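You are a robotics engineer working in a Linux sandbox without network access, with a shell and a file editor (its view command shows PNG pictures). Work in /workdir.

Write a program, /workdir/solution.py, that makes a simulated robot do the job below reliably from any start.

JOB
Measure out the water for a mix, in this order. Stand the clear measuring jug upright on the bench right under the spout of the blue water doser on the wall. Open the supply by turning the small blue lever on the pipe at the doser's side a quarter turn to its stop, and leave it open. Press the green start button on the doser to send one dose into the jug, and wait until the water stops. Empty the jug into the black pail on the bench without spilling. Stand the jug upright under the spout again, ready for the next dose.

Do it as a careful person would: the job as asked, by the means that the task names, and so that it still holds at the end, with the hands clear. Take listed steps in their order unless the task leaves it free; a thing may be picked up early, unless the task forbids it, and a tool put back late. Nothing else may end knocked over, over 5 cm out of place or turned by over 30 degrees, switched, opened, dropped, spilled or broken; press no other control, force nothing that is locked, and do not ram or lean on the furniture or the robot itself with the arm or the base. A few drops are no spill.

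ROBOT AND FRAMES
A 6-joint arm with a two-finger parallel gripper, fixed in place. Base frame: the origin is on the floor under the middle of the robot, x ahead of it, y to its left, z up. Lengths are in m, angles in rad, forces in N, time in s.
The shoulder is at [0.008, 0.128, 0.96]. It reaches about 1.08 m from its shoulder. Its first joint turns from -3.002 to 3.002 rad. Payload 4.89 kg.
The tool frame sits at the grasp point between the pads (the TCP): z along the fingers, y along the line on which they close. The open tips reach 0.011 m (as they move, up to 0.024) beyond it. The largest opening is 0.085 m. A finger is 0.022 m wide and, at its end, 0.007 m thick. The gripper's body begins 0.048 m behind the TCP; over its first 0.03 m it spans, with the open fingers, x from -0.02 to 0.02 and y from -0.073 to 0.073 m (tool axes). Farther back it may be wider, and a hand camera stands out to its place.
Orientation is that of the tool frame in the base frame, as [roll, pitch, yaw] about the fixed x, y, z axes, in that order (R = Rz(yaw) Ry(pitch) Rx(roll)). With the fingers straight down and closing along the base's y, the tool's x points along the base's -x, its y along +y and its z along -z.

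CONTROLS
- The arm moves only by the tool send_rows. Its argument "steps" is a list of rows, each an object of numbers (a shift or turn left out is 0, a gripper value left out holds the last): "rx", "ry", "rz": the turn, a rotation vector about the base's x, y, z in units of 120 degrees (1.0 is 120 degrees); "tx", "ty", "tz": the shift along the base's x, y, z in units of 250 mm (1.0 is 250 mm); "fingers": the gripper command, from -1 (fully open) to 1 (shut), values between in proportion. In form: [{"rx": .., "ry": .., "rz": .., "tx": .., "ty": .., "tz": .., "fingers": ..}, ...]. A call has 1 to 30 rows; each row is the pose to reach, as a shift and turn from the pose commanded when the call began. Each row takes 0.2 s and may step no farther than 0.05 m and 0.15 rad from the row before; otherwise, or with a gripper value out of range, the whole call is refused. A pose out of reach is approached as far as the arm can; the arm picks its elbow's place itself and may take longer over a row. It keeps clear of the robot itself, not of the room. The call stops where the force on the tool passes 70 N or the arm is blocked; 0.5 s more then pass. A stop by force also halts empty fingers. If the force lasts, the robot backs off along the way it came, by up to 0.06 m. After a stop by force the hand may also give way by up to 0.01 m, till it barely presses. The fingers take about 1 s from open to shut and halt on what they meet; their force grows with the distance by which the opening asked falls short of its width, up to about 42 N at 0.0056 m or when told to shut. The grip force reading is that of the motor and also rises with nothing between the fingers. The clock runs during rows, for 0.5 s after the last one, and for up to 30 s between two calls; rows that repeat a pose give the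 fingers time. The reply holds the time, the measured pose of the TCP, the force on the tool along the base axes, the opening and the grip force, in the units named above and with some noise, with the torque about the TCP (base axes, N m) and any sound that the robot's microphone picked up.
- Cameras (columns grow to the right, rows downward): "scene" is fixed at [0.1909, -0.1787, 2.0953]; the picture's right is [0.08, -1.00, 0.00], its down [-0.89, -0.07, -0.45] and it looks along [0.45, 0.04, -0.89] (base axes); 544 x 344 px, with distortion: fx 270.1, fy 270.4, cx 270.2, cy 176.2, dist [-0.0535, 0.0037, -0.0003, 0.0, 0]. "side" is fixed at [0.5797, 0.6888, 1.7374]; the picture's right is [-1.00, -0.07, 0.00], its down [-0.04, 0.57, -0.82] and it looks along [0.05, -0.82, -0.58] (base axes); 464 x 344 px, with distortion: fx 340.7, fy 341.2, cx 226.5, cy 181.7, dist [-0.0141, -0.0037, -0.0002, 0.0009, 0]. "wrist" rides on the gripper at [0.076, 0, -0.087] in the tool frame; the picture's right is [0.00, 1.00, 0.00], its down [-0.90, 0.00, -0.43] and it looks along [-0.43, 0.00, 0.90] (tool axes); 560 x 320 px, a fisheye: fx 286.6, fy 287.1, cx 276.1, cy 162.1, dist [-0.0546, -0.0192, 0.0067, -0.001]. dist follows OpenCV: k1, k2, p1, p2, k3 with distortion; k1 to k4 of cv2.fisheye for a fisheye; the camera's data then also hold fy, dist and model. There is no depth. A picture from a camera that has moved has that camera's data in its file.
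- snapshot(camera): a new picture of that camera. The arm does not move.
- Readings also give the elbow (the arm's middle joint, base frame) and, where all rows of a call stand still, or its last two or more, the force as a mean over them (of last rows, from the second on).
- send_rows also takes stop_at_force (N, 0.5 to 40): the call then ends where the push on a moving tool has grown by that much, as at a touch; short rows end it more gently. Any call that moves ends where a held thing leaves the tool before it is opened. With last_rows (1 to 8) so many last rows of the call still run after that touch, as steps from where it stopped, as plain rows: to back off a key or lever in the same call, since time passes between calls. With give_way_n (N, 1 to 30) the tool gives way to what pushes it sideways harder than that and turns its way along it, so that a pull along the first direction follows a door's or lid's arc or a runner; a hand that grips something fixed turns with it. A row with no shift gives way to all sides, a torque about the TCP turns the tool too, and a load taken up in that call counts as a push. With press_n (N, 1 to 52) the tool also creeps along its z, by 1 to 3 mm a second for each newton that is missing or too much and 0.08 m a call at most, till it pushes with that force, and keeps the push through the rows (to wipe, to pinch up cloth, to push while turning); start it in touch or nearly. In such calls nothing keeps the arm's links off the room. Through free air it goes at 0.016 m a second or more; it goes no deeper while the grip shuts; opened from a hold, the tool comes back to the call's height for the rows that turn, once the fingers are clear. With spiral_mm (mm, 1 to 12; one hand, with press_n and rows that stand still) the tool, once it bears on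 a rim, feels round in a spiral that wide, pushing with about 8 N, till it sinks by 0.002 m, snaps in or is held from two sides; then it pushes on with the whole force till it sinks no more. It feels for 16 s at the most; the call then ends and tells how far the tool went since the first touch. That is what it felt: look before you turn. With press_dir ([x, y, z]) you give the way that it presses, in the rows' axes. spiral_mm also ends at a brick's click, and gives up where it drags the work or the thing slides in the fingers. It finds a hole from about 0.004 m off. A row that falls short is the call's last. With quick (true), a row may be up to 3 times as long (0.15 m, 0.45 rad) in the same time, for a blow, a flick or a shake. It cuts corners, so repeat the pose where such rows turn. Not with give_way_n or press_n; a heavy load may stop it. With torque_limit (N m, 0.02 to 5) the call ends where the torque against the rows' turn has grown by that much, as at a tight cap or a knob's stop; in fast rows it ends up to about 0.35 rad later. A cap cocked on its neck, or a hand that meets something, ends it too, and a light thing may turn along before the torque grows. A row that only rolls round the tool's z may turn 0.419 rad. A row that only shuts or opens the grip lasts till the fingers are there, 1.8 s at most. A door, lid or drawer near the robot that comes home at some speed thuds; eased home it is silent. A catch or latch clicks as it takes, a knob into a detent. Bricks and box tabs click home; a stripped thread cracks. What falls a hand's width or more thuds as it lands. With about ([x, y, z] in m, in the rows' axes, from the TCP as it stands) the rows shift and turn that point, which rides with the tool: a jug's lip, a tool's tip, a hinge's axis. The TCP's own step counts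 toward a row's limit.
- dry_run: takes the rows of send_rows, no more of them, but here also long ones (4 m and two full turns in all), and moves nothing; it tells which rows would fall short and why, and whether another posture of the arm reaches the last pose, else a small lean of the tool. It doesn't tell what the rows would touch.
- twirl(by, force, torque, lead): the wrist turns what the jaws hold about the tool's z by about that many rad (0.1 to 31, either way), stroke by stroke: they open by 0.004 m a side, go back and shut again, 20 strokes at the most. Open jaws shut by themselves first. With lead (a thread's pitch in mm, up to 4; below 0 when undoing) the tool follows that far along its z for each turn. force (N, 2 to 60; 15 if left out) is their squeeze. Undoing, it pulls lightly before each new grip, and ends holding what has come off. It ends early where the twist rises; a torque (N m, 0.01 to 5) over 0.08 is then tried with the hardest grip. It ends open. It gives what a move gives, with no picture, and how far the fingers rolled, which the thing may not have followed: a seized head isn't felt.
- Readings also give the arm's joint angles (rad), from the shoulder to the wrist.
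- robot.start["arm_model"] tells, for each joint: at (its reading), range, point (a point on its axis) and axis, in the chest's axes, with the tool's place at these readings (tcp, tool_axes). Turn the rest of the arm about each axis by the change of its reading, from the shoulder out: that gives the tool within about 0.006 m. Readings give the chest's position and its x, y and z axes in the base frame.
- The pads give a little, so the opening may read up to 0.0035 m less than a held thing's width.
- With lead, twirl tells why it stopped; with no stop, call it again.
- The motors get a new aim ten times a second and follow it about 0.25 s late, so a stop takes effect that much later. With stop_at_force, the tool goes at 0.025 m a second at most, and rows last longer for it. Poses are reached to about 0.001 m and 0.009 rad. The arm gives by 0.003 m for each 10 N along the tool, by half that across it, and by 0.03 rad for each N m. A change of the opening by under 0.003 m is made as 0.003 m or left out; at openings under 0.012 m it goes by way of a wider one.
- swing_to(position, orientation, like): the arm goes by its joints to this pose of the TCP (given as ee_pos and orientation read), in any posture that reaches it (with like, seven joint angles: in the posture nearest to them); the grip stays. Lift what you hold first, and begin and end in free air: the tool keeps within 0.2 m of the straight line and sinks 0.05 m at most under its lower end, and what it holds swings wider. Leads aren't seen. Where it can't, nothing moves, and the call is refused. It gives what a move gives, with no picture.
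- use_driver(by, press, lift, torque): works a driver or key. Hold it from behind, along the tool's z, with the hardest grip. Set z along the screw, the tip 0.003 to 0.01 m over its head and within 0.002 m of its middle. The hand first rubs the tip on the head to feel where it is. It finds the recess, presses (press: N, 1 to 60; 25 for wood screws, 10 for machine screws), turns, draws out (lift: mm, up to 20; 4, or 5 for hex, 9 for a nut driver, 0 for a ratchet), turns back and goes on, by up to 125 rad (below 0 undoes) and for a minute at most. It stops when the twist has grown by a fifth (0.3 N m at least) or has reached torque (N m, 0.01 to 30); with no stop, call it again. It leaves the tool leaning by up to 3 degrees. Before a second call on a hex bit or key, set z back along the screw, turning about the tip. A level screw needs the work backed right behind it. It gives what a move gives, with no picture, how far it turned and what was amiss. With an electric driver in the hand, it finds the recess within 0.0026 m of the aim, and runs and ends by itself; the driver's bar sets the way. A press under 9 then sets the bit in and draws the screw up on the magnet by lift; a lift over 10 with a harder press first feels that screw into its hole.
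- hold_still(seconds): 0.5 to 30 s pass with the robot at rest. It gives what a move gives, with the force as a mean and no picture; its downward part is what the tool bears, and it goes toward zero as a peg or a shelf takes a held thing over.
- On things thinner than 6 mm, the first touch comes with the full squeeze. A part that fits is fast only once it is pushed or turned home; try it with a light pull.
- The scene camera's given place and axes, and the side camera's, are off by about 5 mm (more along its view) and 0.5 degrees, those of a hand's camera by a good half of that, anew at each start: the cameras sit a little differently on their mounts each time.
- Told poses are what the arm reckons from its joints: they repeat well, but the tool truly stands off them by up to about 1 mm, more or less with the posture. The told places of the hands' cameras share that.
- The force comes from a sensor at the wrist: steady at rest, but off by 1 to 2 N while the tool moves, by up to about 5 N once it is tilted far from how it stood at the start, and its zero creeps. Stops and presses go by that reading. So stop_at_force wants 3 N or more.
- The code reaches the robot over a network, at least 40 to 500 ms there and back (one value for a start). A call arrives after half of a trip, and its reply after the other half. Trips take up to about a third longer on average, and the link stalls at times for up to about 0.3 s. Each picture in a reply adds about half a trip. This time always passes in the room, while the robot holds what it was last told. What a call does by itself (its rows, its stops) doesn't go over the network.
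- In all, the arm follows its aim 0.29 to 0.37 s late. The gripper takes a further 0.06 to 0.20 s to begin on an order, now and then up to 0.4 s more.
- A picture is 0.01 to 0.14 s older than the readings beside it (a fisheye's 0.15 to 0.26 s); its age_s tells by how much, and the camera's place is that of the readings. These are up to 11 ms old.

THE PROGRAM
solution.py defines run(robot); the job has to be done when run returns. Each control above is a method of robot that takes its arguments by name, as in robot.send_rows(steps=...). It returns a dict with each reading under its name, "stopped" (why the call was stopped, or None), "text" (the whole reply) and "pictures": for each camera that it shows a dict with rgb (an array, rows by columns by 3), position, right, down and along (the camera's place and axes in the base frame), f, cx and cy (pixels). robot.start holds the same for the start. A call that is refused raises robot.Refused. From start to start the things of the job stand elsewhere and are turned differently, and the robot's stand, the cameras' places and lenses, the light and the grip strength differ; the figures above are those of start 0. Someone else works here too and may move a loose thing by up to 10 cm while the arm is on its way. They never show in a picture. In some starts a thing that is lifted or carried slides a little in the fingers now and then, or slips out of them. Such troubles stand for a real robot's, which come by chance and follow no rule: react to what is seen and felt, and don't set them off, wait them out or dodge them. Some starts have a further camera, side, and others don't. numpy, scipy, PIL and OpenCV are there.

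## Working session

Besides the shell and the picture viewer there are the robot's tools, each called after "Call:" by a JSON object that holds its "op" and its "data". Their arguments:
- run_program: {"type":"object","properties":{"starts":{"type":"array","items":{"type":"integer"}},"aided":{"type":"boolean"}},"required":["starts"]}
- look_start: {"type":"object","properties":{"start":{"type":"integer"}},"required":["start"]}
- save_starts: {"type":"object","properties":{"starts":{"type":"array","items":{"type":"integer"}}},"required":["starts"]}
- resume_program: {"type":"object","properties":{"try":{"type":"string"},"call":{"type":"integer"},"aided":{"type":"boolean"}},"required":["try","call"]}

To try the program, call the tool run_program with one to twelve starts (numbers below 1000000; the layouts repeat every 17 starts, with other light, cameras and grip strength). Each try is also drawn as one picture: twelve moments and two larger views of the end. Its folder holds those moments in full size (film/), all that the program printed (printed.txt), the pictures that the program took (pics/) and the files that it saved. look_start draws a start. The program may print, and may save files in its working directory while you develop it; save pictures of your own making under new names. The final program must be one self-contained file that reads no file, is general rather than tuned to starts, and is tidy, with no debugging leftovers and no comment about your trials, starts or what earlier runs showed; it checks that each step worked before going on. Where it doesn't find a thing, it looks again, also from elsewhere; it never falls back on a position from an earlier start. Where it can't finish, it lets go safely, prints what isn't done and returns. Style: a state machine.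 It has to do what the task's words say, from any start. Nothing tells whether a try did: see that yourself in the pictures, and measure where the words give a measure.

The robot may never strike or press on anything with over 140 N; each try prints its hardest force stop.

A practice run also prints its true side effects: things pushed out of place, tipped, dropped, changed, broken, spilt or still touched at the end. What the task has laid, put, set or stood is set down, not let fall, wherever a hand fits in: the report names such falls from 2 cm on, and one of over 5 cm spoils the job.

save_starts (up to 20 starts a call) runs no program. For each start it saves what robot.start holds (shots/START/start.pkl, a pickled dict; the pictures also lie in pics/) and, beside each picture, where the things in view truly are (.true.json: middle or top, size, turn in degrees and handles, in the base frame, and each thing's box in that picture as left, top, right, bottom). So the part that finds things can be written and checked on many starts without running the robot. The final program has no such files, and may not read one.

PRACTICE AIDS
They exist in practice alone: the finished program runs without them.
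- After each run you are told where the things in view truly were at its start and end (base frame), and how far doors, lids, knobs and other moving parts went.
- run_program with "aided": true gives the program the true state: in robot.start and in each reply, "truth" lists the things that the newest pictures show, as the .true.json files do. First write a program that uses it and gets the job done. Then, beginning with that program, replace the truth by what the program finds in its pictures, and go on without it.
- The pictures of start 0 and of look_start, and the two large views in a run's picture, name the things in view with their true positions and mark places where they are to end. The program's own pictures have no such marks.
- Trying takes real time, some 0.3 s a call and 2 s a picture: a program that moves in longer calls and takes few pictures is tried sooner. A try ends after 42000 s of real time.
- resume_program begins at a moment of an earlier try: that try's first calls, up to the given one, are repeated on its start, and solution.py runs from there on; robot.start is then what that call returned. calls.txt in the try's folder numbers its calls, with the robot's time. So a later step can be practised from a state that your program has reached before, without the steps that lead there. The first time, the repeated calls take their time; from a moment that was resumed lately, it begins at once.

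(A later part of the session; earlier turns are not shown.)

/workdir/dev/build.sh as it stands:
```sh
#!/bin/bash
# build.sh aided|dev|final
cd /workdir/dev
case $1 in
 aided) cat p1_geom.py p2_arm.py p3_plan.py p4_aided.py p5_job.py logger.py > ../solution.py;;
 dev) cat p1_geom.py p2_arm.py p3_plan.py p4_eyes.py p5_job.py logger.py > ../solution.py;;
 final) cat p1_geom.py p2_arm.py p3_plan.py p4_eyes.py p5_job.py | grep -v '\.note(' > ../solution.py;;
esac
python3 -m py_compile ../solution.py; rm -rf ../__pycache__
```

View /workdir/dev/chk_regrip2.png

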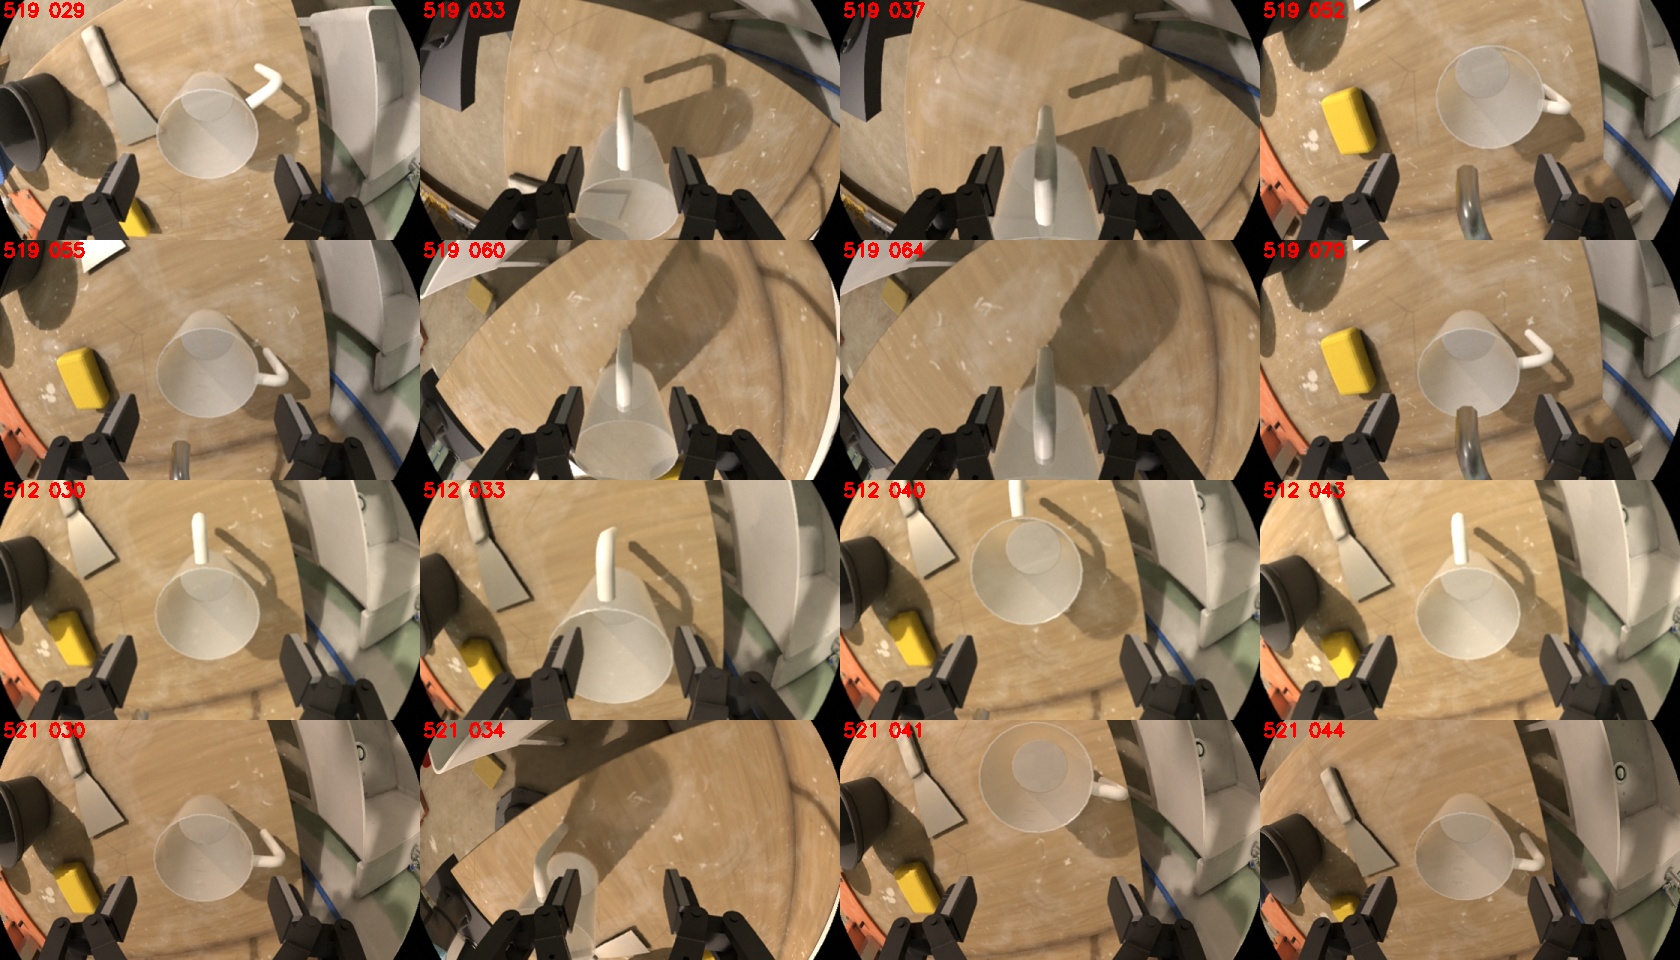

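```bash
cd /workdir; dev/build.sh dev; wc -l solution.py
```

```text
1351 solution.py
```

Call:
{"op": "run_program", "data": {"starts": [519,115,118], "aided": true}}

```text
start 519: the program ran to its end; ended at 274 s after 121 calls; force stops 0; side effects: none; picture: runs/017_start519/film.png
truly, at the start (base frame, m): measuring jug middle [0.532, -0.114, 0.93], turned 107.0 degrees; doser stand top [0.79, -0.2, 0.86], turned -90.0 degrees; doser stop valve middle [0.963, 0.03, 1.246], turned to 0.0 degrees (shut 0.0, open 90.0); doser start button middle [0.895, -0.26, 1.2], slid to -0.0 (shut 0.0, open 0.004); mixing pail middle [0.426, -0.469, 0.925], turned 177.0 degrees
truly, at the end (base frame, m): measuring jug middle [0.794, -0.173, 0.93], turned 81.0 degrees; doser stand top [0.79, -0.2, 0.86], turned -90.0 degrees; doser stop valve middle [0.963, 0.056, 1.22], turned to 90.0 degrees (shut 0.0, open 90.0); doser start button middle [0.895, -0.26, 1.2], slid to -0.0 (shut 0.0, open 0.004); mixing pail middle [0.426, -0.469, 0.925], turned 177.0 degrees
truly, parts that move: doser stop valve turns from 0 (shut) to 90 (open) degrees: 0 at the start, 0 to 90 on the way, 90 at the end; doser start button slides from 0 (shut) to 4 (open) mm: -0 at the start, -0 to 3.8 on the way, -0 at the end; doser dial turns from 0 (shut) to 120 (open) degrees: 0 at the start, 0 to 0 on the way, 0 at the end; tap spout turns from 0 (shut) to 60 (open) degrees: 0 at the start, 0 to 0 on the way, 0 at the end
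Done

start 115: the program ran to its end; ended at 275 s after 122 calls; force stops 0; side effects: none; picture: runs/017_start115/film.png
truly, at the start (base frame, m): measuring jug middle [0.585, -0.02, 0.93], turned -85.0 degrees; doser stand top [0.79, -0.2, 0.86], turned -90.0 degrees; doser stop valve middle [0.963, 0.03, 1.246], turned to 0.0 degrees (shut 0.0, open 90.0); doser start button middle [0.895, -0.26, 1.2], slid to -0.0 (shut 0.0, open 0.004); mixing pail middle [0.519, -0.459, 0.925], turned -20.0 degrees
truly, at the end (base frame, m): measuring jug middle [0.793, -0.174, 0.93], turned 80.0 degrees; doser stand top [0.79, -0.2, 0.86], turned -90.0 degrees; doser stop valve middle [0.963, 0.056, 1.22], turned to 90.0 degrees (shut 0.0, open 90.0); doser start button middle [0.895, -0.26, 1.2], slid to -0.0 (shut 0.0, open 0.004); mixing pail middle [0.519, -0.459, 0.925], turned -20.0 degrees
truly, parts that move: doser stop valve turns from 0 (shut) to 90 (open) degrees: 0 at the start, 0 to 90 on the way, 90 at the end; doser start button slides from 0 (shut) to 4 (open) mm: -0 at the start, -0 to 3.4 on the way, -0 at the end; doser dial turns from 0 (shut) to 120 (open) degrees: 0 at the start, 0 to 0 on the way, 0 at the end; tap spout turns from 0 (shut) to 60 (open) degrees: 0 at the start, 0 to 0 on the way, 0 at the end
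Done

start 118: the program ran to its end; ended at 250 s after 121 calls; force stops 0; side effects: none; picture: runs/017_start118/film.png
truly, at the start (base frame, m): measuring jug middle [0.556, -0.072, 0.93], turned -147.0 degrees; doser stand top [0.69, -0.2, 0.86], turned -90.0 degrees; doser stop valve middle [0.863, 0.03, 1.246], turned to 0.0 degrees (shut 0.0, open 90.0); doser start button middle [0.795, -0.26, 1.2], slid to -0.0 (shut 0.0, open 0.004); mixing pail middle [0.452, -0.48, 0.925], turned 23.0 degrees
truly, at the end (base frame, m): measuring jug middle [0.695, -0.175, 0.93], turned 80.0 degrees; doser stand top [0.69, -0.2, 0.86], turned -90.0 degrees; doser stop valve middle [0.863, 0.056, 1.22], turned to 90.0 degrees (shut 0.0, open 90.0); doser start button middle [0.795, -0.26, 1.2], slid to -0.0 (shut 0.0, open 0.004); mixing pail middle [0.452, -0.48, 0.925], turned 23.0 degrees; doser dial middle [0.791, -0.14, 1.2], turned to 0.0 degrees (shut 0.0, open 120.0)
truly, parts that move: doser stop valve turns from 0 (shut) to 90 (open) degrees: 0 at the start, 0 to 90 on the way, 90 at the end; doser start button slides from 0 (shut) to 4 (open) mm: -0 at the start, -0 to 3.8 on the way, -0 at the end; doser dial turns from 0 (shut) to 120 (open) degrees: 0 at the start, 0 to 0 on the way, 0 at the end; tap spout turns from 0 (shut) to 60 (open) degrees: 0 at the start, 0 to 0 on the way, 0 at the end
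Done
```

```bash
cd /workdir; cp dev/final_v2.py solution.py; python3 dev/inhand.py runs/017_start*; python3 - <<'E'
import pickle,glob,numpy as np
for d in sorted(glob.glob('/workdir/runs/017_start*')):
    start,calls=pickle.load(open(d+'/calls.pkl','rb')); print(d)
    for i,(n,r) in list(enumerate(calls))[29:43]:
        J=[t for t in (r.get('truth') or []) if t['name']=='measuring jug']
        if 'ee_pos' in r: print(i+1,r['time'],r['tag'],r['ee_pos'],'F',r['wrist_force'],'M',r.get('moment'),'gap',r['finger_gap'],r['grip_force'],'|',(J[0]['centre'],J[0]['tilt'],J[0]['yaw']) if J else None,(r.get('stopped') or '')[:30])
E
```

```text
runs/017_start115
  105 t236.1 pour tilt 4 dh [ 0.001  0.    -0.   ] dc [ 0.004 -0.     0.002] gap 0.0136 g 31.4 Fz -0.3
runs/017_start118
runs/017_start519
  102 t224.6 pour tilt 105 dh [ 0.001 -0.    -0.001] dc [0.004 0.    0.002] gap 0.0136 g 42.2 Fz -2.8
/workdir/runs/017_start115
30 55.1 take_empty_jug/take_jug/close_on_handle [0.5906, -0.0916, 0.9505] F [0.4, -0.3, 0.0] M [0.06, 0.06, 0.02] gap 0.0552 0.0 | ([0.585, -0.02, 0.93], 0, -85.0) 
31 56.4 take_empty_jug/take_jug/close_on_handle/rest [0.5906, -0.0916, 0.9505] F [0.3, -0.6, 0.0] M [0.08, 0.04, 0.03] gap 0.0552 0.0 | ([0.585, -0.02, 0.93], 0, -85.0) 
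32 58.3 take_empty_jug/take_jug/close_on_handle/set_gap [0.5906, -0.0916, 0.9505] F [0.3, -0.3, 0.2] M [0.03, 0.04, 0.01] gap 0.014 31.7 | ([0.585, -0.02, 0.93], 0, -85.0) 
33 60.9 take_empty_jug/take_jug [0.5903, -0.0918, 0.9806] F [-0.2, -0.2, -1.4] M [-0.04, -0.04, 0.0] gap 0.014 31.4 | ([0.585, -0.021, 0.96], 0, -85.0) 
34 66.0 stand_jug/carry [0.5897, -0.0926, 0.9813] F [0.2, -0.5, -1.3] M [0.08, 0.09, 0.02] gap 0.014 31.7 | ([0.661, -0.096, 0.961], 0, 178.0) 
35 70.8 stand_jug/carry [0.808, -0.1057, 0.9812] F [0.0, -0.2, -1.2] M [0.11, -0.02, 0.0] gap 0.014 31.6 | ([0.796, -0.176, 0.961], 0, 81.0) 
36 74.6 stand_jug/set_down [0.8083, -0.1056, 0.9502] F [0.1, -0.4, -0.1] M [0.08, 0.02, 0.0] gap 0.014 31.7 | ([0.797, -0.176, 0.93], 0, 81.0) stopped in row 15: the force o
37 76.3 stand_jug/set_down/set_gap [0.8083, -0.1055, 0.9502] F [0.0, -0.4, -0.6] M [0.07, -0.01, 0.0] gap 0.0556 0.1 | ([0.797, -0.177, 0.93], 0, 81.0) 
38 79.2 stand_jug/set_down/back_off [0.8078, -0.1052, 1.0504] F [0.4, -0.3, -0.5] M [0.06, 0.07, 0.0] gap 0.0556 0.1 | ([0.797, -0.177, 0.93], 0, 81.0) 
39 84.8 check_jug/looks/try_travel [0.759, -0.1905, 1.1072] F [0.0, -0.6, -0.5] M [0.08, -0.01, 0.02] gap 0.0852 0.1 | ([0.797, -0.177, 0.93], 0, 81.0) 
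40 86.0 check_jug/looks/rest [0.7589, -0.1905, 1.1073] F [0.3, -0.5, -0.5] M [0.08, 0.04, 0.0] gap 0.0852 0.0 | ([0.797, -0.177, 0.93], 0, 81.0) 
42 90.0 open_supply/see_display/looks/try_travel [0.7558, -0.2016, 1.3231] F [0.2, -5.3, 0.2] M [0.47, -0.03, 0.64] gap 0.0852 0.1 | ([0.797, -0.177, 0.93], 0, 81.0) 
43 91.2 open_supply/see_display/looks/rest [0.7557, -0.2016, 1.3231] F [0.1, -5.5, 0.2] M [0.49, -0.03, 0.65] gap 0.0852 0.1 | ([0.797, -0.177, 0.93], 0, 81.0) 
/workdir/runs/017_start118
30 49.1 take_empty_jug/take_jug/close_on_handle [0.4954, -0.1121, 0.9527] F [-0.1, 0.3, 0.0] M [-0.03, -0.03, -0.01] gap 0.0552 0.1 | ([0.556, -0.072, 0.93], 0, -147.0) 
31 50.4 take_empty_jug/take_jug/close_on_handle/rest [0.4953, -0.1122, 0.9527] F [0.0, 0.3, 0.0] M [-0.03, -0.02, -0.01] gap 0.0552 0.1 | ([0.556, -0.072, 0.93], 0, -147.0) 
32 52.1 take_empty_jug/take_jug/close_on_handle/set_gap [0.4953, -0.1122, 0.9527] F [0.1, 0.1, 0.0] M [0.0, 0.0, -0.02] gap 0.014 33.9 | ([0.556, -0.073, 0.93], 0, -147.0) 
33 54.7 take_empty_jug/take_jug [0.4949, -0.1119, 0.9826] F [-0.3, 0.0, -0.9] M [-0.02, 0.0, -0.02] gap 0.014 33.2 | ([0.556, -0.072, 0.96], 0, -146.0) 
34 61.0 stand_jug/carry [0.7063, -0.1053, 0.9812] F [0.0, -0.6, -0.7] M [0.18, -0.01, 0.01] gap 0.014 34.0 | ([0.694, -0.177, 0.959], 0, 80.0) 
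35 64.3 stand_jug/set_down [0.7058, -0.105, 0.9525] F [0.0, -0.5, 1.0] M [0.09, -0.01, 0.02] gap 0.014 33.9 | ([0.694, -0.176, 0.93], 0, 80.0) stopped in row 14: the force o
36 65.9 stand_jug/set_down/set_gap [0.7058, -0.1049, 0.9524] F [0.1, -0.6, 0.4] M [0.1, 0.0, 0.02] gap 0.0548 0.1 | ([0.694, -0.177, 0.93], 0, 80.0) 
37 68.7 stand_jug/set_down/back_off [0.7057, -0.1049, 1.0527] F [-0.2, -0.6, -0.4] M [0.09, -0.03, -0.01] gap 0.0548 0.0 | ([0.694, -0.177, 0.93], 0, 80.0) 
38 74.1 check_jug/looks/try_travel [0.656, -0.1899, 1.107] F [0.2, 0.1, 0.0] M [-0.02, 0.0, 0.01] gap 0.0848 0.1 | ([0.694, -0.177, 0.93], 0, 80.0) 
39 75.2 check_jug/looks/rest [0.6561, -0.1898, 1.107] F [0.0, 0.3, 0.0] M [-0.05, -0.02, 0.01] gap 0.0848 0.0 | ([0.694, -0.177, 0.93], 0, 80.0) 
41 79.1 open_supply/see_display/looks/try_travel [0.6527, -0.2022, 1.3235] F [1.4, 0.3, -0.7] M [0.08, -0.08, -0.1] gap 0.0848 0.0 | ([0.694, -0.177, 0.93], 0, 80.0) 
42 80.2 open_supply/see_display/looks/rest [0.6527, -0.2022, 1.3233] F [1.5, 0.1, -0.9] M [0.09, -0.09, -0.08] gap 0.0848 0.1 | ([0.694, -0.177, 0.93], 0, 80.0) 
/workdir/runs/017_start519
30 53.0 take_empty_jug/take_jug/close_on_handle [0.5124, -0.049, 0.9514] F [-0.7, -0.3, -0.6] M [0.05, -0.09, 0.01] gap 0.0551 0.0 | ([0.532, -0.114, 0.93], 0, 107.0) 
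31 54.3 take_empty_jug/take_jug/close_on_handle/rest [0.5123, -0.049, 0.9514] F [-0.6, -0.2, -0.7] M [0.04, -0.09, 0.0] gap 0.0551 0.0 | ([0.532, -0.114, 0.93], 0, 107.0) 
32 56.3 take_empty_jug/take_jug/close_on_handle/set_gap [0.5124, -0.0494, 0.9514] F [-0.5, -0.3, -0.5] M [0.0, -0.03, 0.0] gap 0.0139 41.7 | ([0.532, -0.114, 0.93], 0, 107.0) 
33 59.0 take_empty_jug/take_jug [0.5124, -0.0494, 0.981] F [-0.9, 0.7, -2.2] M [-0.03, -0.11, 0.0] gap 0.0139 41.8 | ([0.532, -0.113, 0.96], 0, 107.0) 
34 63.3 stand_jug/carry [0.8078, -0.1051, 0.981] F [-0.5, 0.3, -1.5] M [0.02, -0.08, 0.02] gap 0.0139 41.9 | ([0.796, -0.171, 0.96], 0, 79.0) 
35 67.1 stand_jug/set_down [0.8081, -0.1046, 0.9514] F [0.1, -0.1, 0.2] M [-0.01, 0.03, 0.02] gap 0.0139 42.0 | ([0.796, -0.171, 0.93], 0, 79.0) stopped in row 15: the force o
36 69.0 stand_jug/set_down/set_gap [0.808, -0.1045, 0.9514] F [0.0, 0.1, -0.6] M [-0.01, 0.01, 0.02] gap 0.0548 0.0 | ([0.796, -0.171, 0.93], 0, 80.0) 
37 71.9 stand_jug/set_down/back_off [0.8079, -0.1045, 1.0511] F [-0.9, 0.0, -1.0] M [0.0, -0.13, 0.0] gap 0.0548 0.2 | ([0.796, -0.171, 0.93], 0, 80.0) 
38 77.5 check_jug/looks/try_travel [0.7588, -0.1899, 1.1069] F [-0.8, 0.1, -0.4] M [-0.01, -0.11, 0.0] gap 0.0847 0.0 | ([0.796, -0.171, 0.93], 0, 80.0) 
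39 78.7 check_jug/looks/rest [0.7587, -0.1901, 1.107] F [-0.8, 0.2, -0.4] M [-0.03, -0.11, 0.0] gap 0.0847 0.0 | ([0.796, -0.171, 0.93], 0, 80.0) 
41 83.1 open_supply/see_display/looks/try_travel [0.7552, -0.2009, 1.3229] F [-3.1, 0.1, -2.7] M [-0.06, -0.53, -0.11] gap 0.0847 0.1 | ([0.796, -0.171, 0.93], 0, 80.0) 
42 84.3 open_supply/see_display/looks/rest [0.7552, -0.201, 1.3228] F [-2.9, 0.2, -2.7] M [-0.08, -0.52, -0.12] gap 0.0847 0.0 | ([0.796, -0.171, 0.93], 0, 80.0) 
```

```bash
cd /workdir; cmp solution.py dev/final_v2.py && echo restored; python3 - <<'E'
import pickle,glob,numpy as np
for d in sorted(glob.glob('/workdir/runs/013_start29')+glob.glob('/workdir/runs/013_start32')+glob.glob('/workdir/runs/012_start29')):
    start,calls=pickle.load(open(d+'/calls.pkl','rb')); print(d)
    for i,(n,r) in list(enumerate(calls))[30:40]:
        J=[t for t in (r.get('truth') or []) if t['name']=='measuring jug']
        if 'ee_pos' in r: print(i+1,r['time'],r['tag'],r['ee_pos'],np.round(r['orientation'],2),'F',r['wrist_force'],'gap',r['finger_gap'],r['grip_force'],'|',(J[0]['centre'],J[0]['tilt'],J[0]['yaw']) if J else None,(r.get('stopped') or '')[:20], [l for l in r['text'].splitlines() if 'sound' in l.lower() or 'heard' in l.lower()])
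E
```

```text
restored
/workdir/runs/013_start29
31 46.8 take_empty_jug/take_jug/close_on_handle/rest [0.393, 0.0739, 0.9546] [ 3.14 -0.    2.29] F [-0.2, -0.2, 0.9] gap 0.0553 0.0 | ([0.441, 0.023, 0.93], 0, 131.0)  []
32 48.6 take_empty_jug/take_jug/close_on_handle/set_gap [0.393, 0.0739, 0.9546] [ 3.14 -0.    2.29] F [0.0, -0.3, 1.0] gap 0.014 33.8 | ([0.44, 0.023, 0.93], 0, 132.0)  []
33 51.1 take_empty_jug/take_jug [0.3931, 0.074, 0.9846] [3.14 0.   2.29] F [-0.2, -0.6, -0.9] gap 0.014 33.9 | ([0.44, 0.023, 0.96], 0, 132.0)  []
34 55.7 stand_jug/carry [0.7037, -0.055, 0.9847] [3.14 0.   1.4 ] F [-1.7, 0.7, 2.5] gap 0.0137 34.1 | ([0.688, -0.099, 0.935], 9, 80.0)  []
35 57.1 stand_jug/set_down [0.7036, -0.055, 0.9847] [3.14 0.   1.4 ] F [-0.8, -0.2, 0.4] gap 0.0137 34.0 | ([0.688, -0.099, 0.934], 9, 80.0) stopped in row 4: th []
36 58.6 stand_jug/set_down/set_gap [0.7035, -0.0548, 0.9845] [3.14 0.   1.4 ] F [-0.5, -0.4, 0.0] gap 0.0556 0.0 | ([0.684, -0.097, 0.93], 0, 61.0)  []
37 61.3 stand_jug/set_down/back_off [0.7033, -0.0548, 1.0841] [3.14 0.   1.4 ] F [-0.4, -0.1, -0.4] gap 0.0556 0.1 | ([0.684, -0.097, 0.93], 0, 61.0)  []
38 65.3 check_jug/looks/try_travel [0.6544, -0.1396, 1.1097] [ 3.14 -0.01  2.79] F [-0.3, -0.6, -0.5] gap 0.0851 0.0 | ([0.684, -0.097, 0.93], 0, 61.0)  []
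39 66.4 check_jug/looks/rest [0.6545, -0.1394, 1.1098] [ 3.14 -0.01  2.79] F [0.0, -0.6, -0.2] gap 0.0851 0.1 | ([0.684, -0.097, 0.93], 0, 61.0)  []
/workdir/runs/013_start32
31 56.9 take_empty_jug/take_jug/close_on_handle/rest [0.4585, -0.1127, 0.9538] [-3.14 -0.   -2.7 ] F [-0.2, 0.1, 0.7] gap 0.0552 0.1 | ([0.522, -0.084, 0.93], 0, -155.0)  []
32 59.0 take_empty_jug/take_jug/close_on_handle/set_gap [0.4577, -0.113, 0.9538] [-3.14 -0.   -2.7 ] F [-0.1, 0.1, 0.3] gap 0.0139 34.9 | ([0.522, -0.084, 0.93], 0, -156.0)  []
33 61.8 take_empty_jug/take_jug [0.458, -0.1129, 0.9841] [-3.14 -0.   -2.7 ] F [-0.6, -0.3, -0.5] gap 0.0139 34.9 | ([0.522, -0.084, 0.96], 0, -156.0)  []
34 67.9 stand_jug/carry [0.7563, -0.1012, 0.9855] [3.14 0.   1.39] F [-1.3, 0.9, 3.1] gap 0.0137 34.4 | ([0.745, -0.158, 0.93], 0, 80.0)  []
35 69.6 stand_jug/set_down [0.7564, -0.101, 0.9854] [3.14 0.   1.39] F [-0.6, 0.1, 1.0] gap 0.0137 35.3 | ([0.745, -0.158, 0.93], 1, 79.0) stopped in row 4: th []
36 71.6 stand_jug/set_down/set_gap [0.7563, -0.101, 0.9853] [ 3.14 -0.    1.4 ] F [-0.6, -0.3, 0.0] gap 0.0552 0.1 | ([0.745, -0.158, 0.93], 0, 79.0)  []
37 74.6 stand_jug/set_down/back_off [0.7554, -0.1016, 1.0851] [ 3.14 -0.    1.4 ] F [-0.9, 0.4, -0.2] gap 0.0552 0.1 | ([0.745, -0.158, 0.93], 0, 79.0)  []
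38 78.9 check_jug/looks/try_travel [0.7065, -0.1861, 1.1111] [ 3.14 -0.01  2.79] F [-0.3, -0.4, 0.2] gap 0.0852 0.1 | ([0.745, -0.158, 0.93], 0, 79.0)  []
39 80.1 check_jug/looks/rest [0.7068, -0.186, 1.1108] [-3.14 -0.01  2.79] F [-0.3, -0.4, 0.1] gap 0.0852 0.0 | ([0.745, -0.158, 0.93], 0, 79.0)  []
```

Call:
{"op": "run_program", "data": {"starts": [522,523,524,525,526,7013,20260,64001,130577,333333,612345,987654]}}

```text
start 522: the program ran to its end; ended at 259 s after 121 calls; force stops 0; side effects: none; picture: runs/018_start522/film.png
truly, at the start (base frame, m): measuring jug middle [0.441, 0.023, 0.93], turned 131.0 degrees; doser stand top [0.69, -0.15, 0.86], turned -90.0 degrees; doser stop valve middle [0.863, 0.08, 1.246], turned to 0.0 degrees (shut 0.0, open 90.0); doser start button middle [0.795, -0.21, 1.2], slid to -0.0 (shut 0.0, open 0.004); mixing pail middle [0.443, -0.35, 0.925], turned -125.0 degrees
truly, at the end (base frame, m): measuring jug middle [0.694, -0.123, 0.93], turned 81.0 degrees; doser stand top [0.69, -0.15, 0.86], turned -90.0 degrees; doser stop valve middle [0.863, 0.106, 1.22], turned to 90.0 degrees (shut 0.0, open 90.0); doser start button middle [0.795, -0.21, 1.2], slid to -0.0 (shut 0.0, open 0.004); mixing pail middle [0.443, -0.35, 0.925], turned -125.0 degrees; doser dial middle [0.791, -0.09, 1.2], turned to 0.0 degrees (shut 0.0, open 120.0)
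truly, parts that move: doser stop valve turns from 0 (shut) to 90 (open) degrees: 0 at the start, 0 to 90 on the way, 90 at the end; doser start button slides from 0 (shut) to 4 (open) mm: -0 at the start, -0 to 3.8 on the way, -0 at the end; doser dial turns from 0 (shut) to 120 (open) degrees: 0 at the start, 0 to 0 on the way, 0 at the end; tap spout turns from 0 (shut) to 60 (open) degrees: 0 at the start, 0 to 0 on the way, 0 at the end
   0.0 s  find_doser
   6.6 s  measure_doser
  25.9 s  survey
  30.6 s  check_jug
  35.9 s  take_empty_jug
  55.1 s  stand_jug
  67.7 s  check_jug
  74.4 s  open_supply
 121.2 s  check_jug
 127.1 s  press_start
 139.3 s  await_dose
 147.3 s  check_jug
 152.5 s  lift_full_jug
 175.0 s  poise_jug
 187.6 s  pour
 222.9 s  stand_jug
 243.6 s  check_jug
 248.7 s  finish
Done: the dose is in the pail, and the jug stands under the spout.

start 523: the program ran to its end; ended at 269 s after 122 calls; force stops 0; side effects: none; picture: runs/018_start523/film.png
truly, at the start (base frame, m): measuring jug middle [0.585, -0.02, 0.93], turned -85.0 degrees; doser stand top [0.79, -0.2, 0.86], turned -90.0 degrees; doser stop valve middle [0.963, 0.03, 1.246], turned to 0.0 degrees (shut 0.0, open 90.0); doser start button middle [0.895, -0.26, 1.2], slid to -0.0 (shut 0.0, open 0.004); mixing pail middle [0.519, -0.459, 0.925], turned -20.0 degrees
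truly, at the end (base frame, m): measuring jug middle [0.798, -0.179, 0.93], turned 65.0 degrees; doser stand top [0.79, -0.2, 0.86], turned -90.0 degrees; doser stop valve middle [0.963, 0.056, 1.22], turned to 90.0 degrees (shut 0.0, open 90.0); doser start button middle [0.895, -0.26, 1.2], slid to -0.0 (shut 0.0, open 0.004); mixing pail middle [0.519, -0.459, 0.925], turned -20.0 degrees
truly, parts that move: doser stop valve turns from 0 (shut) to 90 (open) degrees: 0 at the start, 0 to 90 on the way, 90 at the end; doser start button slides from 0 (shut) to 4 (open) mm: -0 at the start, -0 to 3.6 on the way, -0 at the end; doser dial turns from 0 (shut) to 120 (open) degrees: 0 at the start, 0 to 0 on the way, 0 at the end; tap spout turns from 0 (shut) to 60 (open) degrees: 0 at the start, 0 to 0 on the way, 0 at the end
   0.0 s  find_doser
   6.8 s  measure_doser
  26.1 s  survey
  30.7 s  check_jug
  36.1 s  take_empty_jug
  58.3 s  stand_jug
  76.4 s  check_jug
  83.0 s  open_supply
 128.8 s  check_jug
 135.2 s  press_start
 147.3 s  await_dose
 155.3 s  check_jug
 160.5 s  lift_full_jug
 182.8 s  poise_jug
 195.7 s  pour
 232.3 s  stand_jug
 253.0 s  check_jug
 258.2 s  finish
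Done: the dose is in the pail, and the jug stands under the spout.

start 524: the program ran to its end; ended at 302 s after 140 calls; force stops 0; side effects: none; picture: runs/018_start524/film.png
truly, at the start (base frame, m): measuring jug middle [0.407, -0.039, 0.93], turned -38.0 degrees; doser stand top [0.74, -0.2, 0.86], turned -90.0 degrees; doser stop valve middle [0.913, 0.03, 1.246], turned to 0.0 degrees (shut 0.0, open 90.0); doser start button middle [0.845, -0.26, 1.2], slid to -0.0 (shut 0.0, open 0.004); mixing pail middle [0.367, -0.545, 0.925], turned 73.0 degrees
truly, at the end (base frame, m): measuring jug middle [0.742, -0.175, 0.93], turned 80.0 degrees; doser stand top [0.74, -0.2, 0.86], turned -90.0 degrees; doser stop valve middle [0.913, 0.056, 1.22], turned to 90.0 degrees (shut 0.0, open 90.0); doser start button middle [0.845, -0.26, 1.2], slid to -0.0 (shut 0.0, open 0.004); mixing pail middle [0.367, -0.545, 0.925], turned 73.0 degrees; doser dial middle [0.841, -0.14, 1.2], turned to 0.0 degrees (shut 0.0, open 120.0)
truly, parts that move: doser stop valve turns from 0 (shut) to 90 (open) degrees: 0 at the start, 0 to 90 on the way, 90 at the end; doser start button slides from 0 (shut) to 4 (open) mm: -0 at the start, -0 to 3.2 on the way, -0 at the end; doser dial turns from 0 (shut) to 120 (open) degrees: 0 at the start, 0 to 0 on the way, 0 at the end; tap spout turns from 0 (shut) to 60 (open) degrees: 0 at the start, 0 to 0 on the way, 0 at the end
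   0.0 s  find_doser
   7.5 s  measure_doser
  26.2 s  survey
  30.8 s  check_jug
  36.1 s  take_empty_jug
  59.0 s  check_jug
  69.4 s  take_empty_jug
  90.5 s  stand_jug
 110.1 s  check_jug
 116.7 s  open_supply
 162.9 s  check_jug
 169.2 s  press_start
 181.5 s  await_dose
 189.2 s  check_jug
 194.3 s  lift_full_jug
 216.1 s  poise_jug
 229.9 s  pour
 264.8 s  stand_jug
 287.0 s  check_jug
 292.0 s  finish
Done: the dose is in the pail, and the jug stands under the spout.

start 525: the program ran to its end; ended at 269 s after 121 calls; force stops 0; side effects: none; picture: runs/018_start525/film.png
truly, at the start (base frame, m): measuring jug middle [0.522, -0.084, 0.93], turned -155.0 degrees; doser stand top [0.74, -0.2, 0.86], turned -90.0 degrees; doser stop valve middle [0.913, 0.03, 1.246], turned to 0.0 degrees (shut 0.0, open 90.0); doser start button middle [0.845, -0.26, 1.2], slid to -0.0 (shut 0.0, open 0.004); mixing pail middle [0.461, -0.487, 0.925], turned 175.0 degrees
truly, at the end (base frame, m): measuring jug middle [0.743, -0.174, 0.93], turned 81.0 degrees; doser stand top [0.74, -0.2, 0.86], turned -90.0 degrees; doser stop valve middle [0.913, 0.056, 1.22], turned to 90.0 degrees (shut 0.0, open 90.0); doser start button middle [0.845, -0.26, 1.2], slid to -0.0 (shut 0.0, open 0.004); mixing pail middle [0.461, -0.487, 0.925], turned 175.0 degrees; doser dial middle [0.841, -0.14, 1.2], turned to 0.0 degrees (shut 0.0, open 120.0)
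truly, parts that move: doser stop valve turns from 0 (shut) to 90 (open) degrees: 0 at the start, 0 to 90 on the way, 90 at the end; doser start button slides from 0 (shut) to 4 (open) mm: -0 at the start, -0 to 3.7 on the way, -0 at the end; doser dial turns from 0 (shut) to 120 (open) degrees: 0 at the start, 0 to 0 on the way, 0 at the end; tap spout turns from 0 (shut) to 60 (open) degrees: 0 at the start, 0 to 0 on the way, 0 at the end
   0.0 s  find_doser
   7.5 s  measure_doser
  27.2 s  survey
  32.0 s  check_jug
  37.4 s  take_empty_jug
  57.9 s  stand_jug
  72.1 s  check_jug
  78.9 s  open_supply
 126.9 s  check_jug
 133.5 s  press_start
 146.1 s  await_dose
 154.2 s  check_jug
 159.6 s  lift_full_jug
 182.5 s  poise_jug
 195.5 s  pour
 231.0 s  stand_jug
 252.5 s  check_jug
 257.6 s  finish
Done: the dose is in the pail, and the jug stands under the spout.

start 526: the program ran to its end; ended at 264 s after 121 calls; force stops 0; side effects: none; picture: runs/018_start526/film.png
truly, at the start (base frame, m): measuring jug middle [0.556, -0.072, 0.93], turned -147.0 degrees; doser stand top [0.69, -0.2, 0.86], turned -90.0 degrees; doser stop valve middle [0.863, 0.03, 1.246], turned to 0.0 degrees (shut 0.0, open 90.0); doser start button middle [0.795, -0.26, 1.2], slid to -0.0 (shut 0.0, open 0.004); mixing pail middle [0.452, -0.48, 0.925], turned 23.0 degrees
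truly, at the end (base frame, m): measuring jug middle [0.694, -0.175, 0.93], turned 80.0 degrees; doser stand top [0.69, -0.2, 0.86], turned -90.0 degrees; doser stop valve middle [0.863, 0.056, 1.22], turned to 90.0 degrees (shut 0.0, open 90.0); doser start button middle [0.795, -0.26, 1.2], slid to -0.0 (shut 0.0, open 0.004); mixing pail middle [0.452, -0.48, 0.925], turned 23.0 degrees; doser dial middle [0.791, -0.14, 1.2], turned to 0.0 degrees (shut 0.0, open 120.0)
truly, parts that move: doser stop valve turns from 0 (shut) to 90 (open) degrees: 0 at the start, 0 to 90 on the way, 90 at the end; doser start button slides from 0 (shut) to 4 (open) mm: -0 at the start, -0 to 3.8 on the way, -0 at the end; doser dial turns from 0 (shut) to 120 (open) degrees: 0 at the start, 0 to 0 on the way, 0 at the end; tap spout turns from 0 (shut) to 60 (open) degrees: 0 at the start, 0 to 0 on the way, 0 at the end
   0.0 s  find_doser
   6.6 s  measure_doser
  26.1 s  survey
  32.1 s  check_jug
  37.8 s  take_empty_jug
  57.9 s  stand_jug
  72.2 s  check_jug
  78.9 s  open_supply
 125.6 s  check_jug
 131.5 s  press_start
 143.9 s  await_dose
 151.8 s  check_jug
 156.9 s  lift_full_jug
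 179.4 s  poise_jug
 192.2 s  pour
 228.3 s  stand_jug
 248.6 s  check_jug
 253.8 s  finish
Done: the dose is in the pail, and the jug stands under the spout.

start 7013: the program ran to its end; ended at 279 s after 132 calls; force stops 0; side effects: none; picture: runs/018_start7013/film.png
truly, at the start (base frame, m): measuring jug middle [0.532, -0.114, 0.93], turned 107.0 degrees; doser stand top [0.79, -0.2, 0.86], turned -90.0 degrees; doser stop valve middle [0.963, 0.03, 1.246], turned to 0.0 degrees (shut 0.0, open 90.0); doser start button middle [0.895, -0.26, 1.2], slid to -0.0 (shut 0.0, open 0.004); mixing pail middle [0.426, -0.469, 0.925], turned 177.0 degrees
truly, at the end (base frame, m): measuring jug middle [0.794, -0.174, 0.93], turned 81.0 degrees; doser stand top [0.79, -0.2, 0.86], turned -90.0 degrees; doser stop valve middle [0.963, 0.056, 1.22], turned to 90.0 degrees (shut 0.0, open 90.0); doser start button middle [0.895, -0.26, 1.2], slid to -0.0 (shut 0.0, open 0.004); mixing pail middle [0.426, -0.469, 0.925], turned 177.0 degrees
truly, parts that move: doser stop valve turns from 0 (shut) to 90 (open) degrees: 0 at the start, 0 to 90 on the way, 90 at the end; doser start button slides from 0 (shut) to 4 (open) mm: -0 at the start, -0 to 3.1 on the way, -0 at the end; doser dial turns from 0 (shut) to 120 (open) degrees: 0 at the start, 0 to 0 on the way, 0 at the end; tap spout turns from 0 (shut) to 60 (open) degrees: 0 at the start, 0 to 0 on the way, 0 at the end
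   0.0 s  find_doser
   7.0 s  measure_doser
  26.5 s  survey
  31.3 s  check_jug
  36.3 s  take_empty_jug
  44.5 s  check_jug
  49.0 s  check_jug
  52.5 s  take_empty_jug
  72.5 s  stand_jug
  85.0 s  check_jug
  91.7 s  open_supply
 138.1 s  check_jug
 144.6 s  press_start
 156.9 s  await_dose
 165.0 s  check_jug
 170.2 s  lift_full_jug
 192.6 s  poise_jug
 206.3 s  pour
 242.2 s  stand_jug
 262.8 s  check_jug
 268.1 s  finish
Done: the dose is in the pail, and the jug stands under the spout.

start 20260: the program ran to its end; ended at 262 s after 122 calls; force stops 0; side effects: none; picture: runs/018_start20260/film.png
truly, at the start (base frame, m): measuring jug middle [0.585, -0.02, 0.93], turned -85.0 degrees; doser stand top [0.79, -0.2, 0.86], turned -90.0 degrees; doser stop valve middle [0.963, 0.03, 1.246], turned to 0.0 degrees (shut 0.0, open 90.0); doser start button middle [0.895, -0.26, 1.2], slid to -0.0 (shut 0.0, open 0.004); mixing pail middle [0.519, -0.459, 0.925], turned -20.0 degrees
truly, at the end (base frame, m): measuring jug middle [0.794, -0.174, 0.93], turned 80.0 degrees; doser stand top [0.79, -0.2, 0.86], turned -90.0 degrees; doser stop valve middle [0.963, 0.056, 1.22], turned to 90.0 degrees (shut 0.0, open 90.0); doser start button middle [0.895, -0.26, 1.2], slid to -0.0 (shut 0.0, open 0.004); mixing pail middle [0.519, -0.459, 0.925], turned -20.0 degrees
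truly, parts that move: doser stop valve turns from 0 (shut) to 90 (open) degrees: 0 at the start, 0 to 90 on the way, 90 at the end; doser start button slides from 0 (shut) to 4 (open) mm: -0 at the start, -0 to 3.7 on the way, -0 at the end; doser dial turns from 0 (shut) to 120 (open) degrees: 0 at the start, 0 to 0 on the way, 0 at the end; tap spout turns from 0 (shut) to 60 (open) degrees: 0 at the start, 0 to 0 on the way, 0 at the end
   0.0 s  find_doser
   6.5 s  measure_doser
  25.1 s  survey
  29.6 s  check_jug
  34.8 s  take_empty_jug
  56.1 s  stand_jug
  74.1 s  check_jug
  80.6 s  open_supply
 126.6 s  check_jug
 132.9 s  press_start
 144.4 s  await_dose
 152.0 s  check_jug
 156.8 s  lift_full_jug
 178.5 s  poise_jug
 191.2 s  pour
 225.5 s  stand_jug
 245.8 s  check_jug
 250.8 s  finish
Done: the dose is in the pail, and the jug stands under the spout.

start 64001: the program ran to its end; ended at 315 s after 139 calls; force stops 0; side effects: none; picture: runs/018_start64001/film.png
truly, at the start (base frame, m): measuring jug middle [0.585, -0.02, 0.93], turned -85.0 degrees; doser stand top [0.79, -0.2, 0.86], turned -90.0 degrees; doser stop valve middle [0.963, 0.03, 1.246], turned to 0.0 degrees (shut 0.0, open 90.0); doser start button middle [0.895, -0.26, 1.2], slid to -0.0 (shut 0.0, open 0.004); mixing pail middle [0.519, -0.459, 0.925], turned -20.0 degrees
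truly, at the end (base frame, m): measuring jug middle [0.793, -0.177, 0.93], turned 80.0 degrees; doser stand top [0.79, -0.2, 0.86], turned -90.0 degrees; doser stop valve middle [0.963, 0.056, 1.22], turned to 90.0 degrees (shut 0.0, open 90.0); doser start button middle [0.895, -0.26, 1.2], slid to -0.0 (shut 0.0, open 0.004); mixing pail middle [0.519, -0.459, 0.925], turned -20.0 degrees
truly, parts that move: doser stop valve turns from 0 (shut) to 90 (open) degrees: 0 at the start, 0 to 90 on the way, 90 at the end; doser start button slides from 0 (shut) to 4 (open) mm: -0 at the start, -0 to 3.5 on the way, -0 at the end; doser dial turns from 0 (shut) to 120 (open) degrees: 0 at the start, 0 to 0 on the way, 0 at the end; tap spout turns from 0 (shut) to 60 (open) degrees: 0 at the start, 0 to 0 on the way, 0 at the end
   0.0 s  find_doser
   7.2 s  measure_doser
  27.5 s  survey
  32.6 s  check_jug
  38.5 s  take_empty_jug
  61.8 s  stand_jug
  77.9 s  check_jug
  83.3 s  take_empty_jug
 106.5 s  stand_jug
 116.4 s  check_jug
 123.2 s  open_supply
 171.6 s  check_jug
 178.3 s  press_start
 190.9 s  await_dose
 199.3 s  check_jug
 204.7 s  lift_full_jug
 227.9 s  poise_jug
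 241.2 s  pour
 277.8 s  stand_jug
 298.8 s  check_jug
 304.0 s  finish
Done: the dose is in the pail, and the jug stands under the spout.

start 130577: the program ran to its end; ended at 289 s after 138 calls; force stops 0; side effects: none; picture: runs/018_start130577/film.png
truly, at the start (base frame, m): measuring jug middle [0.464, 0.026, 0.93], turned 76.0 degrees; doser stand top [0.79, -0.15, 0.86], turned -90.0 degrees; doser stop valve middle [0.963, 0.08, 1.246], turned to 0.0 degrees (shut 0.0, open 90.0); doser start button middle [0.895, -0.21, 1.2], slid to -0.0 (shut 0.0, open 0.004); mixing pail middle [0.455, -0.419, 0.925], turned -84.0 degrees
truly, at the end (base frame, m): measuring jug middle [0.793, -0.124, 0.93], turned 81.0 degrees; doser stand top [0.79, -0.15, 0.86], turned -90.0 degrees; doser stop valve middle [0.963, 0.106, 1.22], turned to 90.0 degrees (shut 0.0, open 90.0); doser start button middle [0.895, -0.21, 1.2], slid to -0.0 (shut 0.0, open 0.004); mixing pail middle [0.455, -0.419, 0.925], turned -84.0 degrees
truly, parts that move: doser stop valve turns from 0 (shut) to 90 (open) degrees: 0 at the start, 0 to 90 on the way, 90 at the end; doser start button slides from 0 (shut) to 4 (open) mm: -0 at the start, -0 to 3.9 on the way, -0 at the end; doser dial turns from 0 (shut) to 120 (open) degrees: 0 at the start, 0 to 0 on the way, 0 at the end; tap spout turns from 0 (shut) to 60 (open) degrees: 0 at the start, 0 to 0 on the way, 0 at the end
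   0.0 s  find_doser
   6.8 s  measure_doser
  25.0 s  survey
  29.4 s  check_jug
  34.4 s  take_empty_jug
  55.0 s  stand_jug
  65.7 s  check_jug
  70.8 s  take_empty_jug
  92.3 s  stand_jug
 101.8 s  check_jug
 108.3 s  open_supply
 152.8 s  check_jug
 159.0 s  press_start
 170.7 s  await_dose
 178.2 s  check_jug
 183.1 s  lift_full_jug
 204.9 s  poise_jug
 217.8 s  pour
 252.4 s  stand_jug
 272.8 s  check_jug
 277.9 s  finish
Done: the dose is in the pail, and the jug stands under the spout.

start 333333: the program ran to its end; ended at 326 s after 126 calls; force stops 0; side effects: none; picture: runs/018_start333333/film.png
truly, at the start (base frame, m): measuring jug middle [0.407, -0.039, 0.93], turned -38.0 degrees; doser stand top [0.74, -0.2, 0.86], turned -90.0 degrees; doser stop valve middle [0.913, 0.03, 1.246], turned to 0.0 degrees (shut 0.0, open 90.0); doser start button middle [0.845, -0.26, 1.2], slid to -0.0 (shut 0.0, open 0.004); mixing pail middle [0.367, -0.545, 0.925], turned 73.0 degrees
truly, at the end (base frame, m): measuring jug middle [0.743, -0.174, 0.93], turned 80.0 degrees; doser stand top [0.74, -0.2, 0.86], turned -90.0 degrees; doser stop valve middle [0.913, 0.056, 1.22], turned to 90.0 degrees (shut 0.0, open 90.0); doser start button middle [0.845, -0.26, 1.2], slid to -0.0 (shut 0.0, open 0.004); mixing pail middle [0.367, -0.545, 0.925], turned 73.0 degrees; doser dial middle [0.841, -0.14, 1.2], turned to 0.0 degrees (shut 0.0, open 120.0)
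truly, parts that move: doser stop valve turns from 0 (shut) to 90 (open) degrees: 0 at the start, 0 to 90 on the way, 90 at the end; doser start button slides from 0 (shut) to 4 (open) mm: -0 at the start, -0 to 3.6 on the way, -0 at the end; doser dial turns from 0 (shut) to 120 (open) degrees: 0 at the start, 0 to 0 on the way, 0 at the end; tap spout turns from 0 (shut) to 60 (open) degrees: 0 at the start, 0 to 0 on the way, 0 at the end
   0.0 s  find_doser
   7.7 s  measure_doser
  31.9 s  survey
  37.8 s  check_jug
  51.0 s  take_empty_jug
  76.8 s  stand_jug
  98.6 s  check_jug
 106.2 s  open_supply
 160.8 s  check_jug
 168.4 s  press_start
 182.3 s  await_dose
 192.0 s  check_jug
 198.2 s  lift_full_jug
 225.5 s  poise_jug
 241.2 s  pour
 281.4 s  stand_jug
 307.5 s  check_jug
 313.3 s  finish
Done: the dose is in the pail, and the jug stands under the spout.

start 612345: the program ran to its end; ended at 393 s after 158 calls; force stops 0; side effects: none; picture: runs/018_start612345/film.png
truly, at the start (base frame, m): measuring jug middle [0.423, -0.133, 0.93], turned 55.0 degrees; doser stand top [0.74, -0.2, 0.86], turned -90.0 degrees; doser stop valve middle [0.913, 0.03, 1.246], turned to 0.0 degrees (shut 0.0, open 90.0); doser start button middle [0.845, -0.26, 1.2], slid to -0.0 (shut 0.0, open 0.004); mixing pail middle [0.526, -0.514, 0.925], turned -107.0 degrees
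truly, at the end (base frame, m): measuring jug middle [0.744, -0.175, 0.93], turned 80.0 degrees; doser stand top [0.74, -0.2, 0.86], turned -90.0 degrees; doser stop valve middle [0.913, 0.056, 1.22], turned to 90.0 degrees (shut 0.0, open 90.0); doser start button middle [0.845, -0.26, 1.2], slid to -0.0 (shut 0.0, open 0.004); mixing pail middle [0.526, -0.514, 0.925], turned -107.0 degrees; doser dial middle [0.841, -0.14, 1.2], turned to 0.0 degrees (shut 0.0, open 120.0)
truly, parts that move: doser stop valve turns from 0 (shut) to 90 (open) degrees: 0 at the start, 0 to 90 on the way, 90 at the end; doser start button slides from 0 (shut) to 4 (open) mm: -0 at the start, -0 to 3.7 on the way, -0 at the end; doser dial turns from 0 (shut) to 120 (open) degrees: 0 at the start, 0 to 0 on the way, 0 at the end; tap spout turns from 0 (shut) to 60 (open) degrees: 0 at the start, 0 to 0 on the way, 0 at the end
   0.0 s  find_doser
   8.5 s  measure_doser
  32.0 s  survey
  37.7 s  check_jug
  44.1 s  take_empty_jug
  69.7 s  stand_jug
          the jug has slipped out of the fingers
  74.4 s  recover
  77.6 s  measure_doser
 102.6 s  survey
 108.3 s  check_jug
 115.0 s  take_empty_jug
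 142.1 s  stand_jug
 170.6 s  check_jug
 179.4 s  open_supply
 233.8 s  check_jug
 241.3 s  press_start
 255.2 s  await_dose
 264.8 s  check_jug
 270.9 s  lift_full_jug
 296.6 s  poise_jug
 310.5 s  pour
 350.8 s  stand_jug
 374.3 s  check_jug
 380.2 s  finish
Done: the dose is in the pail, and the jug stands under the spout.

start 987654: the program ran to its end; ended at 245 s after 121 calls; force stops 0; side effects: none; picture: runs/018_start987654/film.png
truly, at the start (base frame, m): measuring jug middle [0.423, -0.133, 0.93], turned 55.0 degrees; doser stand top [0.74, -0.2, 0.86], turned -90.0 degrees; doser stop valve middle [0.913, 0.03, 1.246], turned to 0.0 degrees (shut 0.0, open 90.0); doser start button middle [0.845, -0.26, 1.2], slid to -0.0 (shut 0.0, open 0.004); mixing pail middle [0.526, -0.514, 0.925], turned -107.0 degrees
truly, at the end (base frame, m): measuring jug middle [0.745, -0.173, 0.93], turned 80.0 degrees; doser stand top [0.74, -0.2, 0.86], turned -90.0 degrees; doser stop valve middle [0.913, 0.056, 1.22], turned to 90.0 degrees (shut 0.0, open 90.0); doser start button middle [0.845, -0.26, 1.2], slid to -0.0 (shut 0.0, open 0.004); mixing pail middle [0.526, -0.514, 0.925], turned -107.0 degrees; doser dial middle [0.841, -0.14, 1.2], turned to 0.0 degrees (shut 0.0, open 120.0)
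truly, parts that move: doser stop valve turns from 0 (shut) to 90 (open) degrees: 0 at the start, 0 to 90 on the way, 90 at the end; doser start button slides from 0 (shut) to 4 (open) mm: -0 at the start, -0 to 3.7 on the way, -0 at the end; doser dial turns from 0 (shut) to 120 (open) degrees: 0 at the start, 0 to 0 on the way, 0 at the end; tap spout turns from 0 (shut) to 60 (open) degrees: 0 at the start, 0 to 0 on the way, 0 at the end
   0.0 s  find_doser
   7.2 s  measure_doser
  24.9 s  survey
  29.3 s  check_jug
  33.6 s  take_empty_jug
  53.5 s  stand_jug
  65.3 s  check_jug
  71.7 s  open_supply
 116.2 s  check_jug
 122.1 s  press_start
 133.4 s  await_dose
 140.7 s  check_jug
 145.5 s  lift_full_jug
 166.2 s  poise_jug
 177.5 s  pour
 211.5 s  stand_jug
 230.2 s  check_jug
 235.0 s  finish
Done: the dose is in the pail, and the jug stands under the spout.
```

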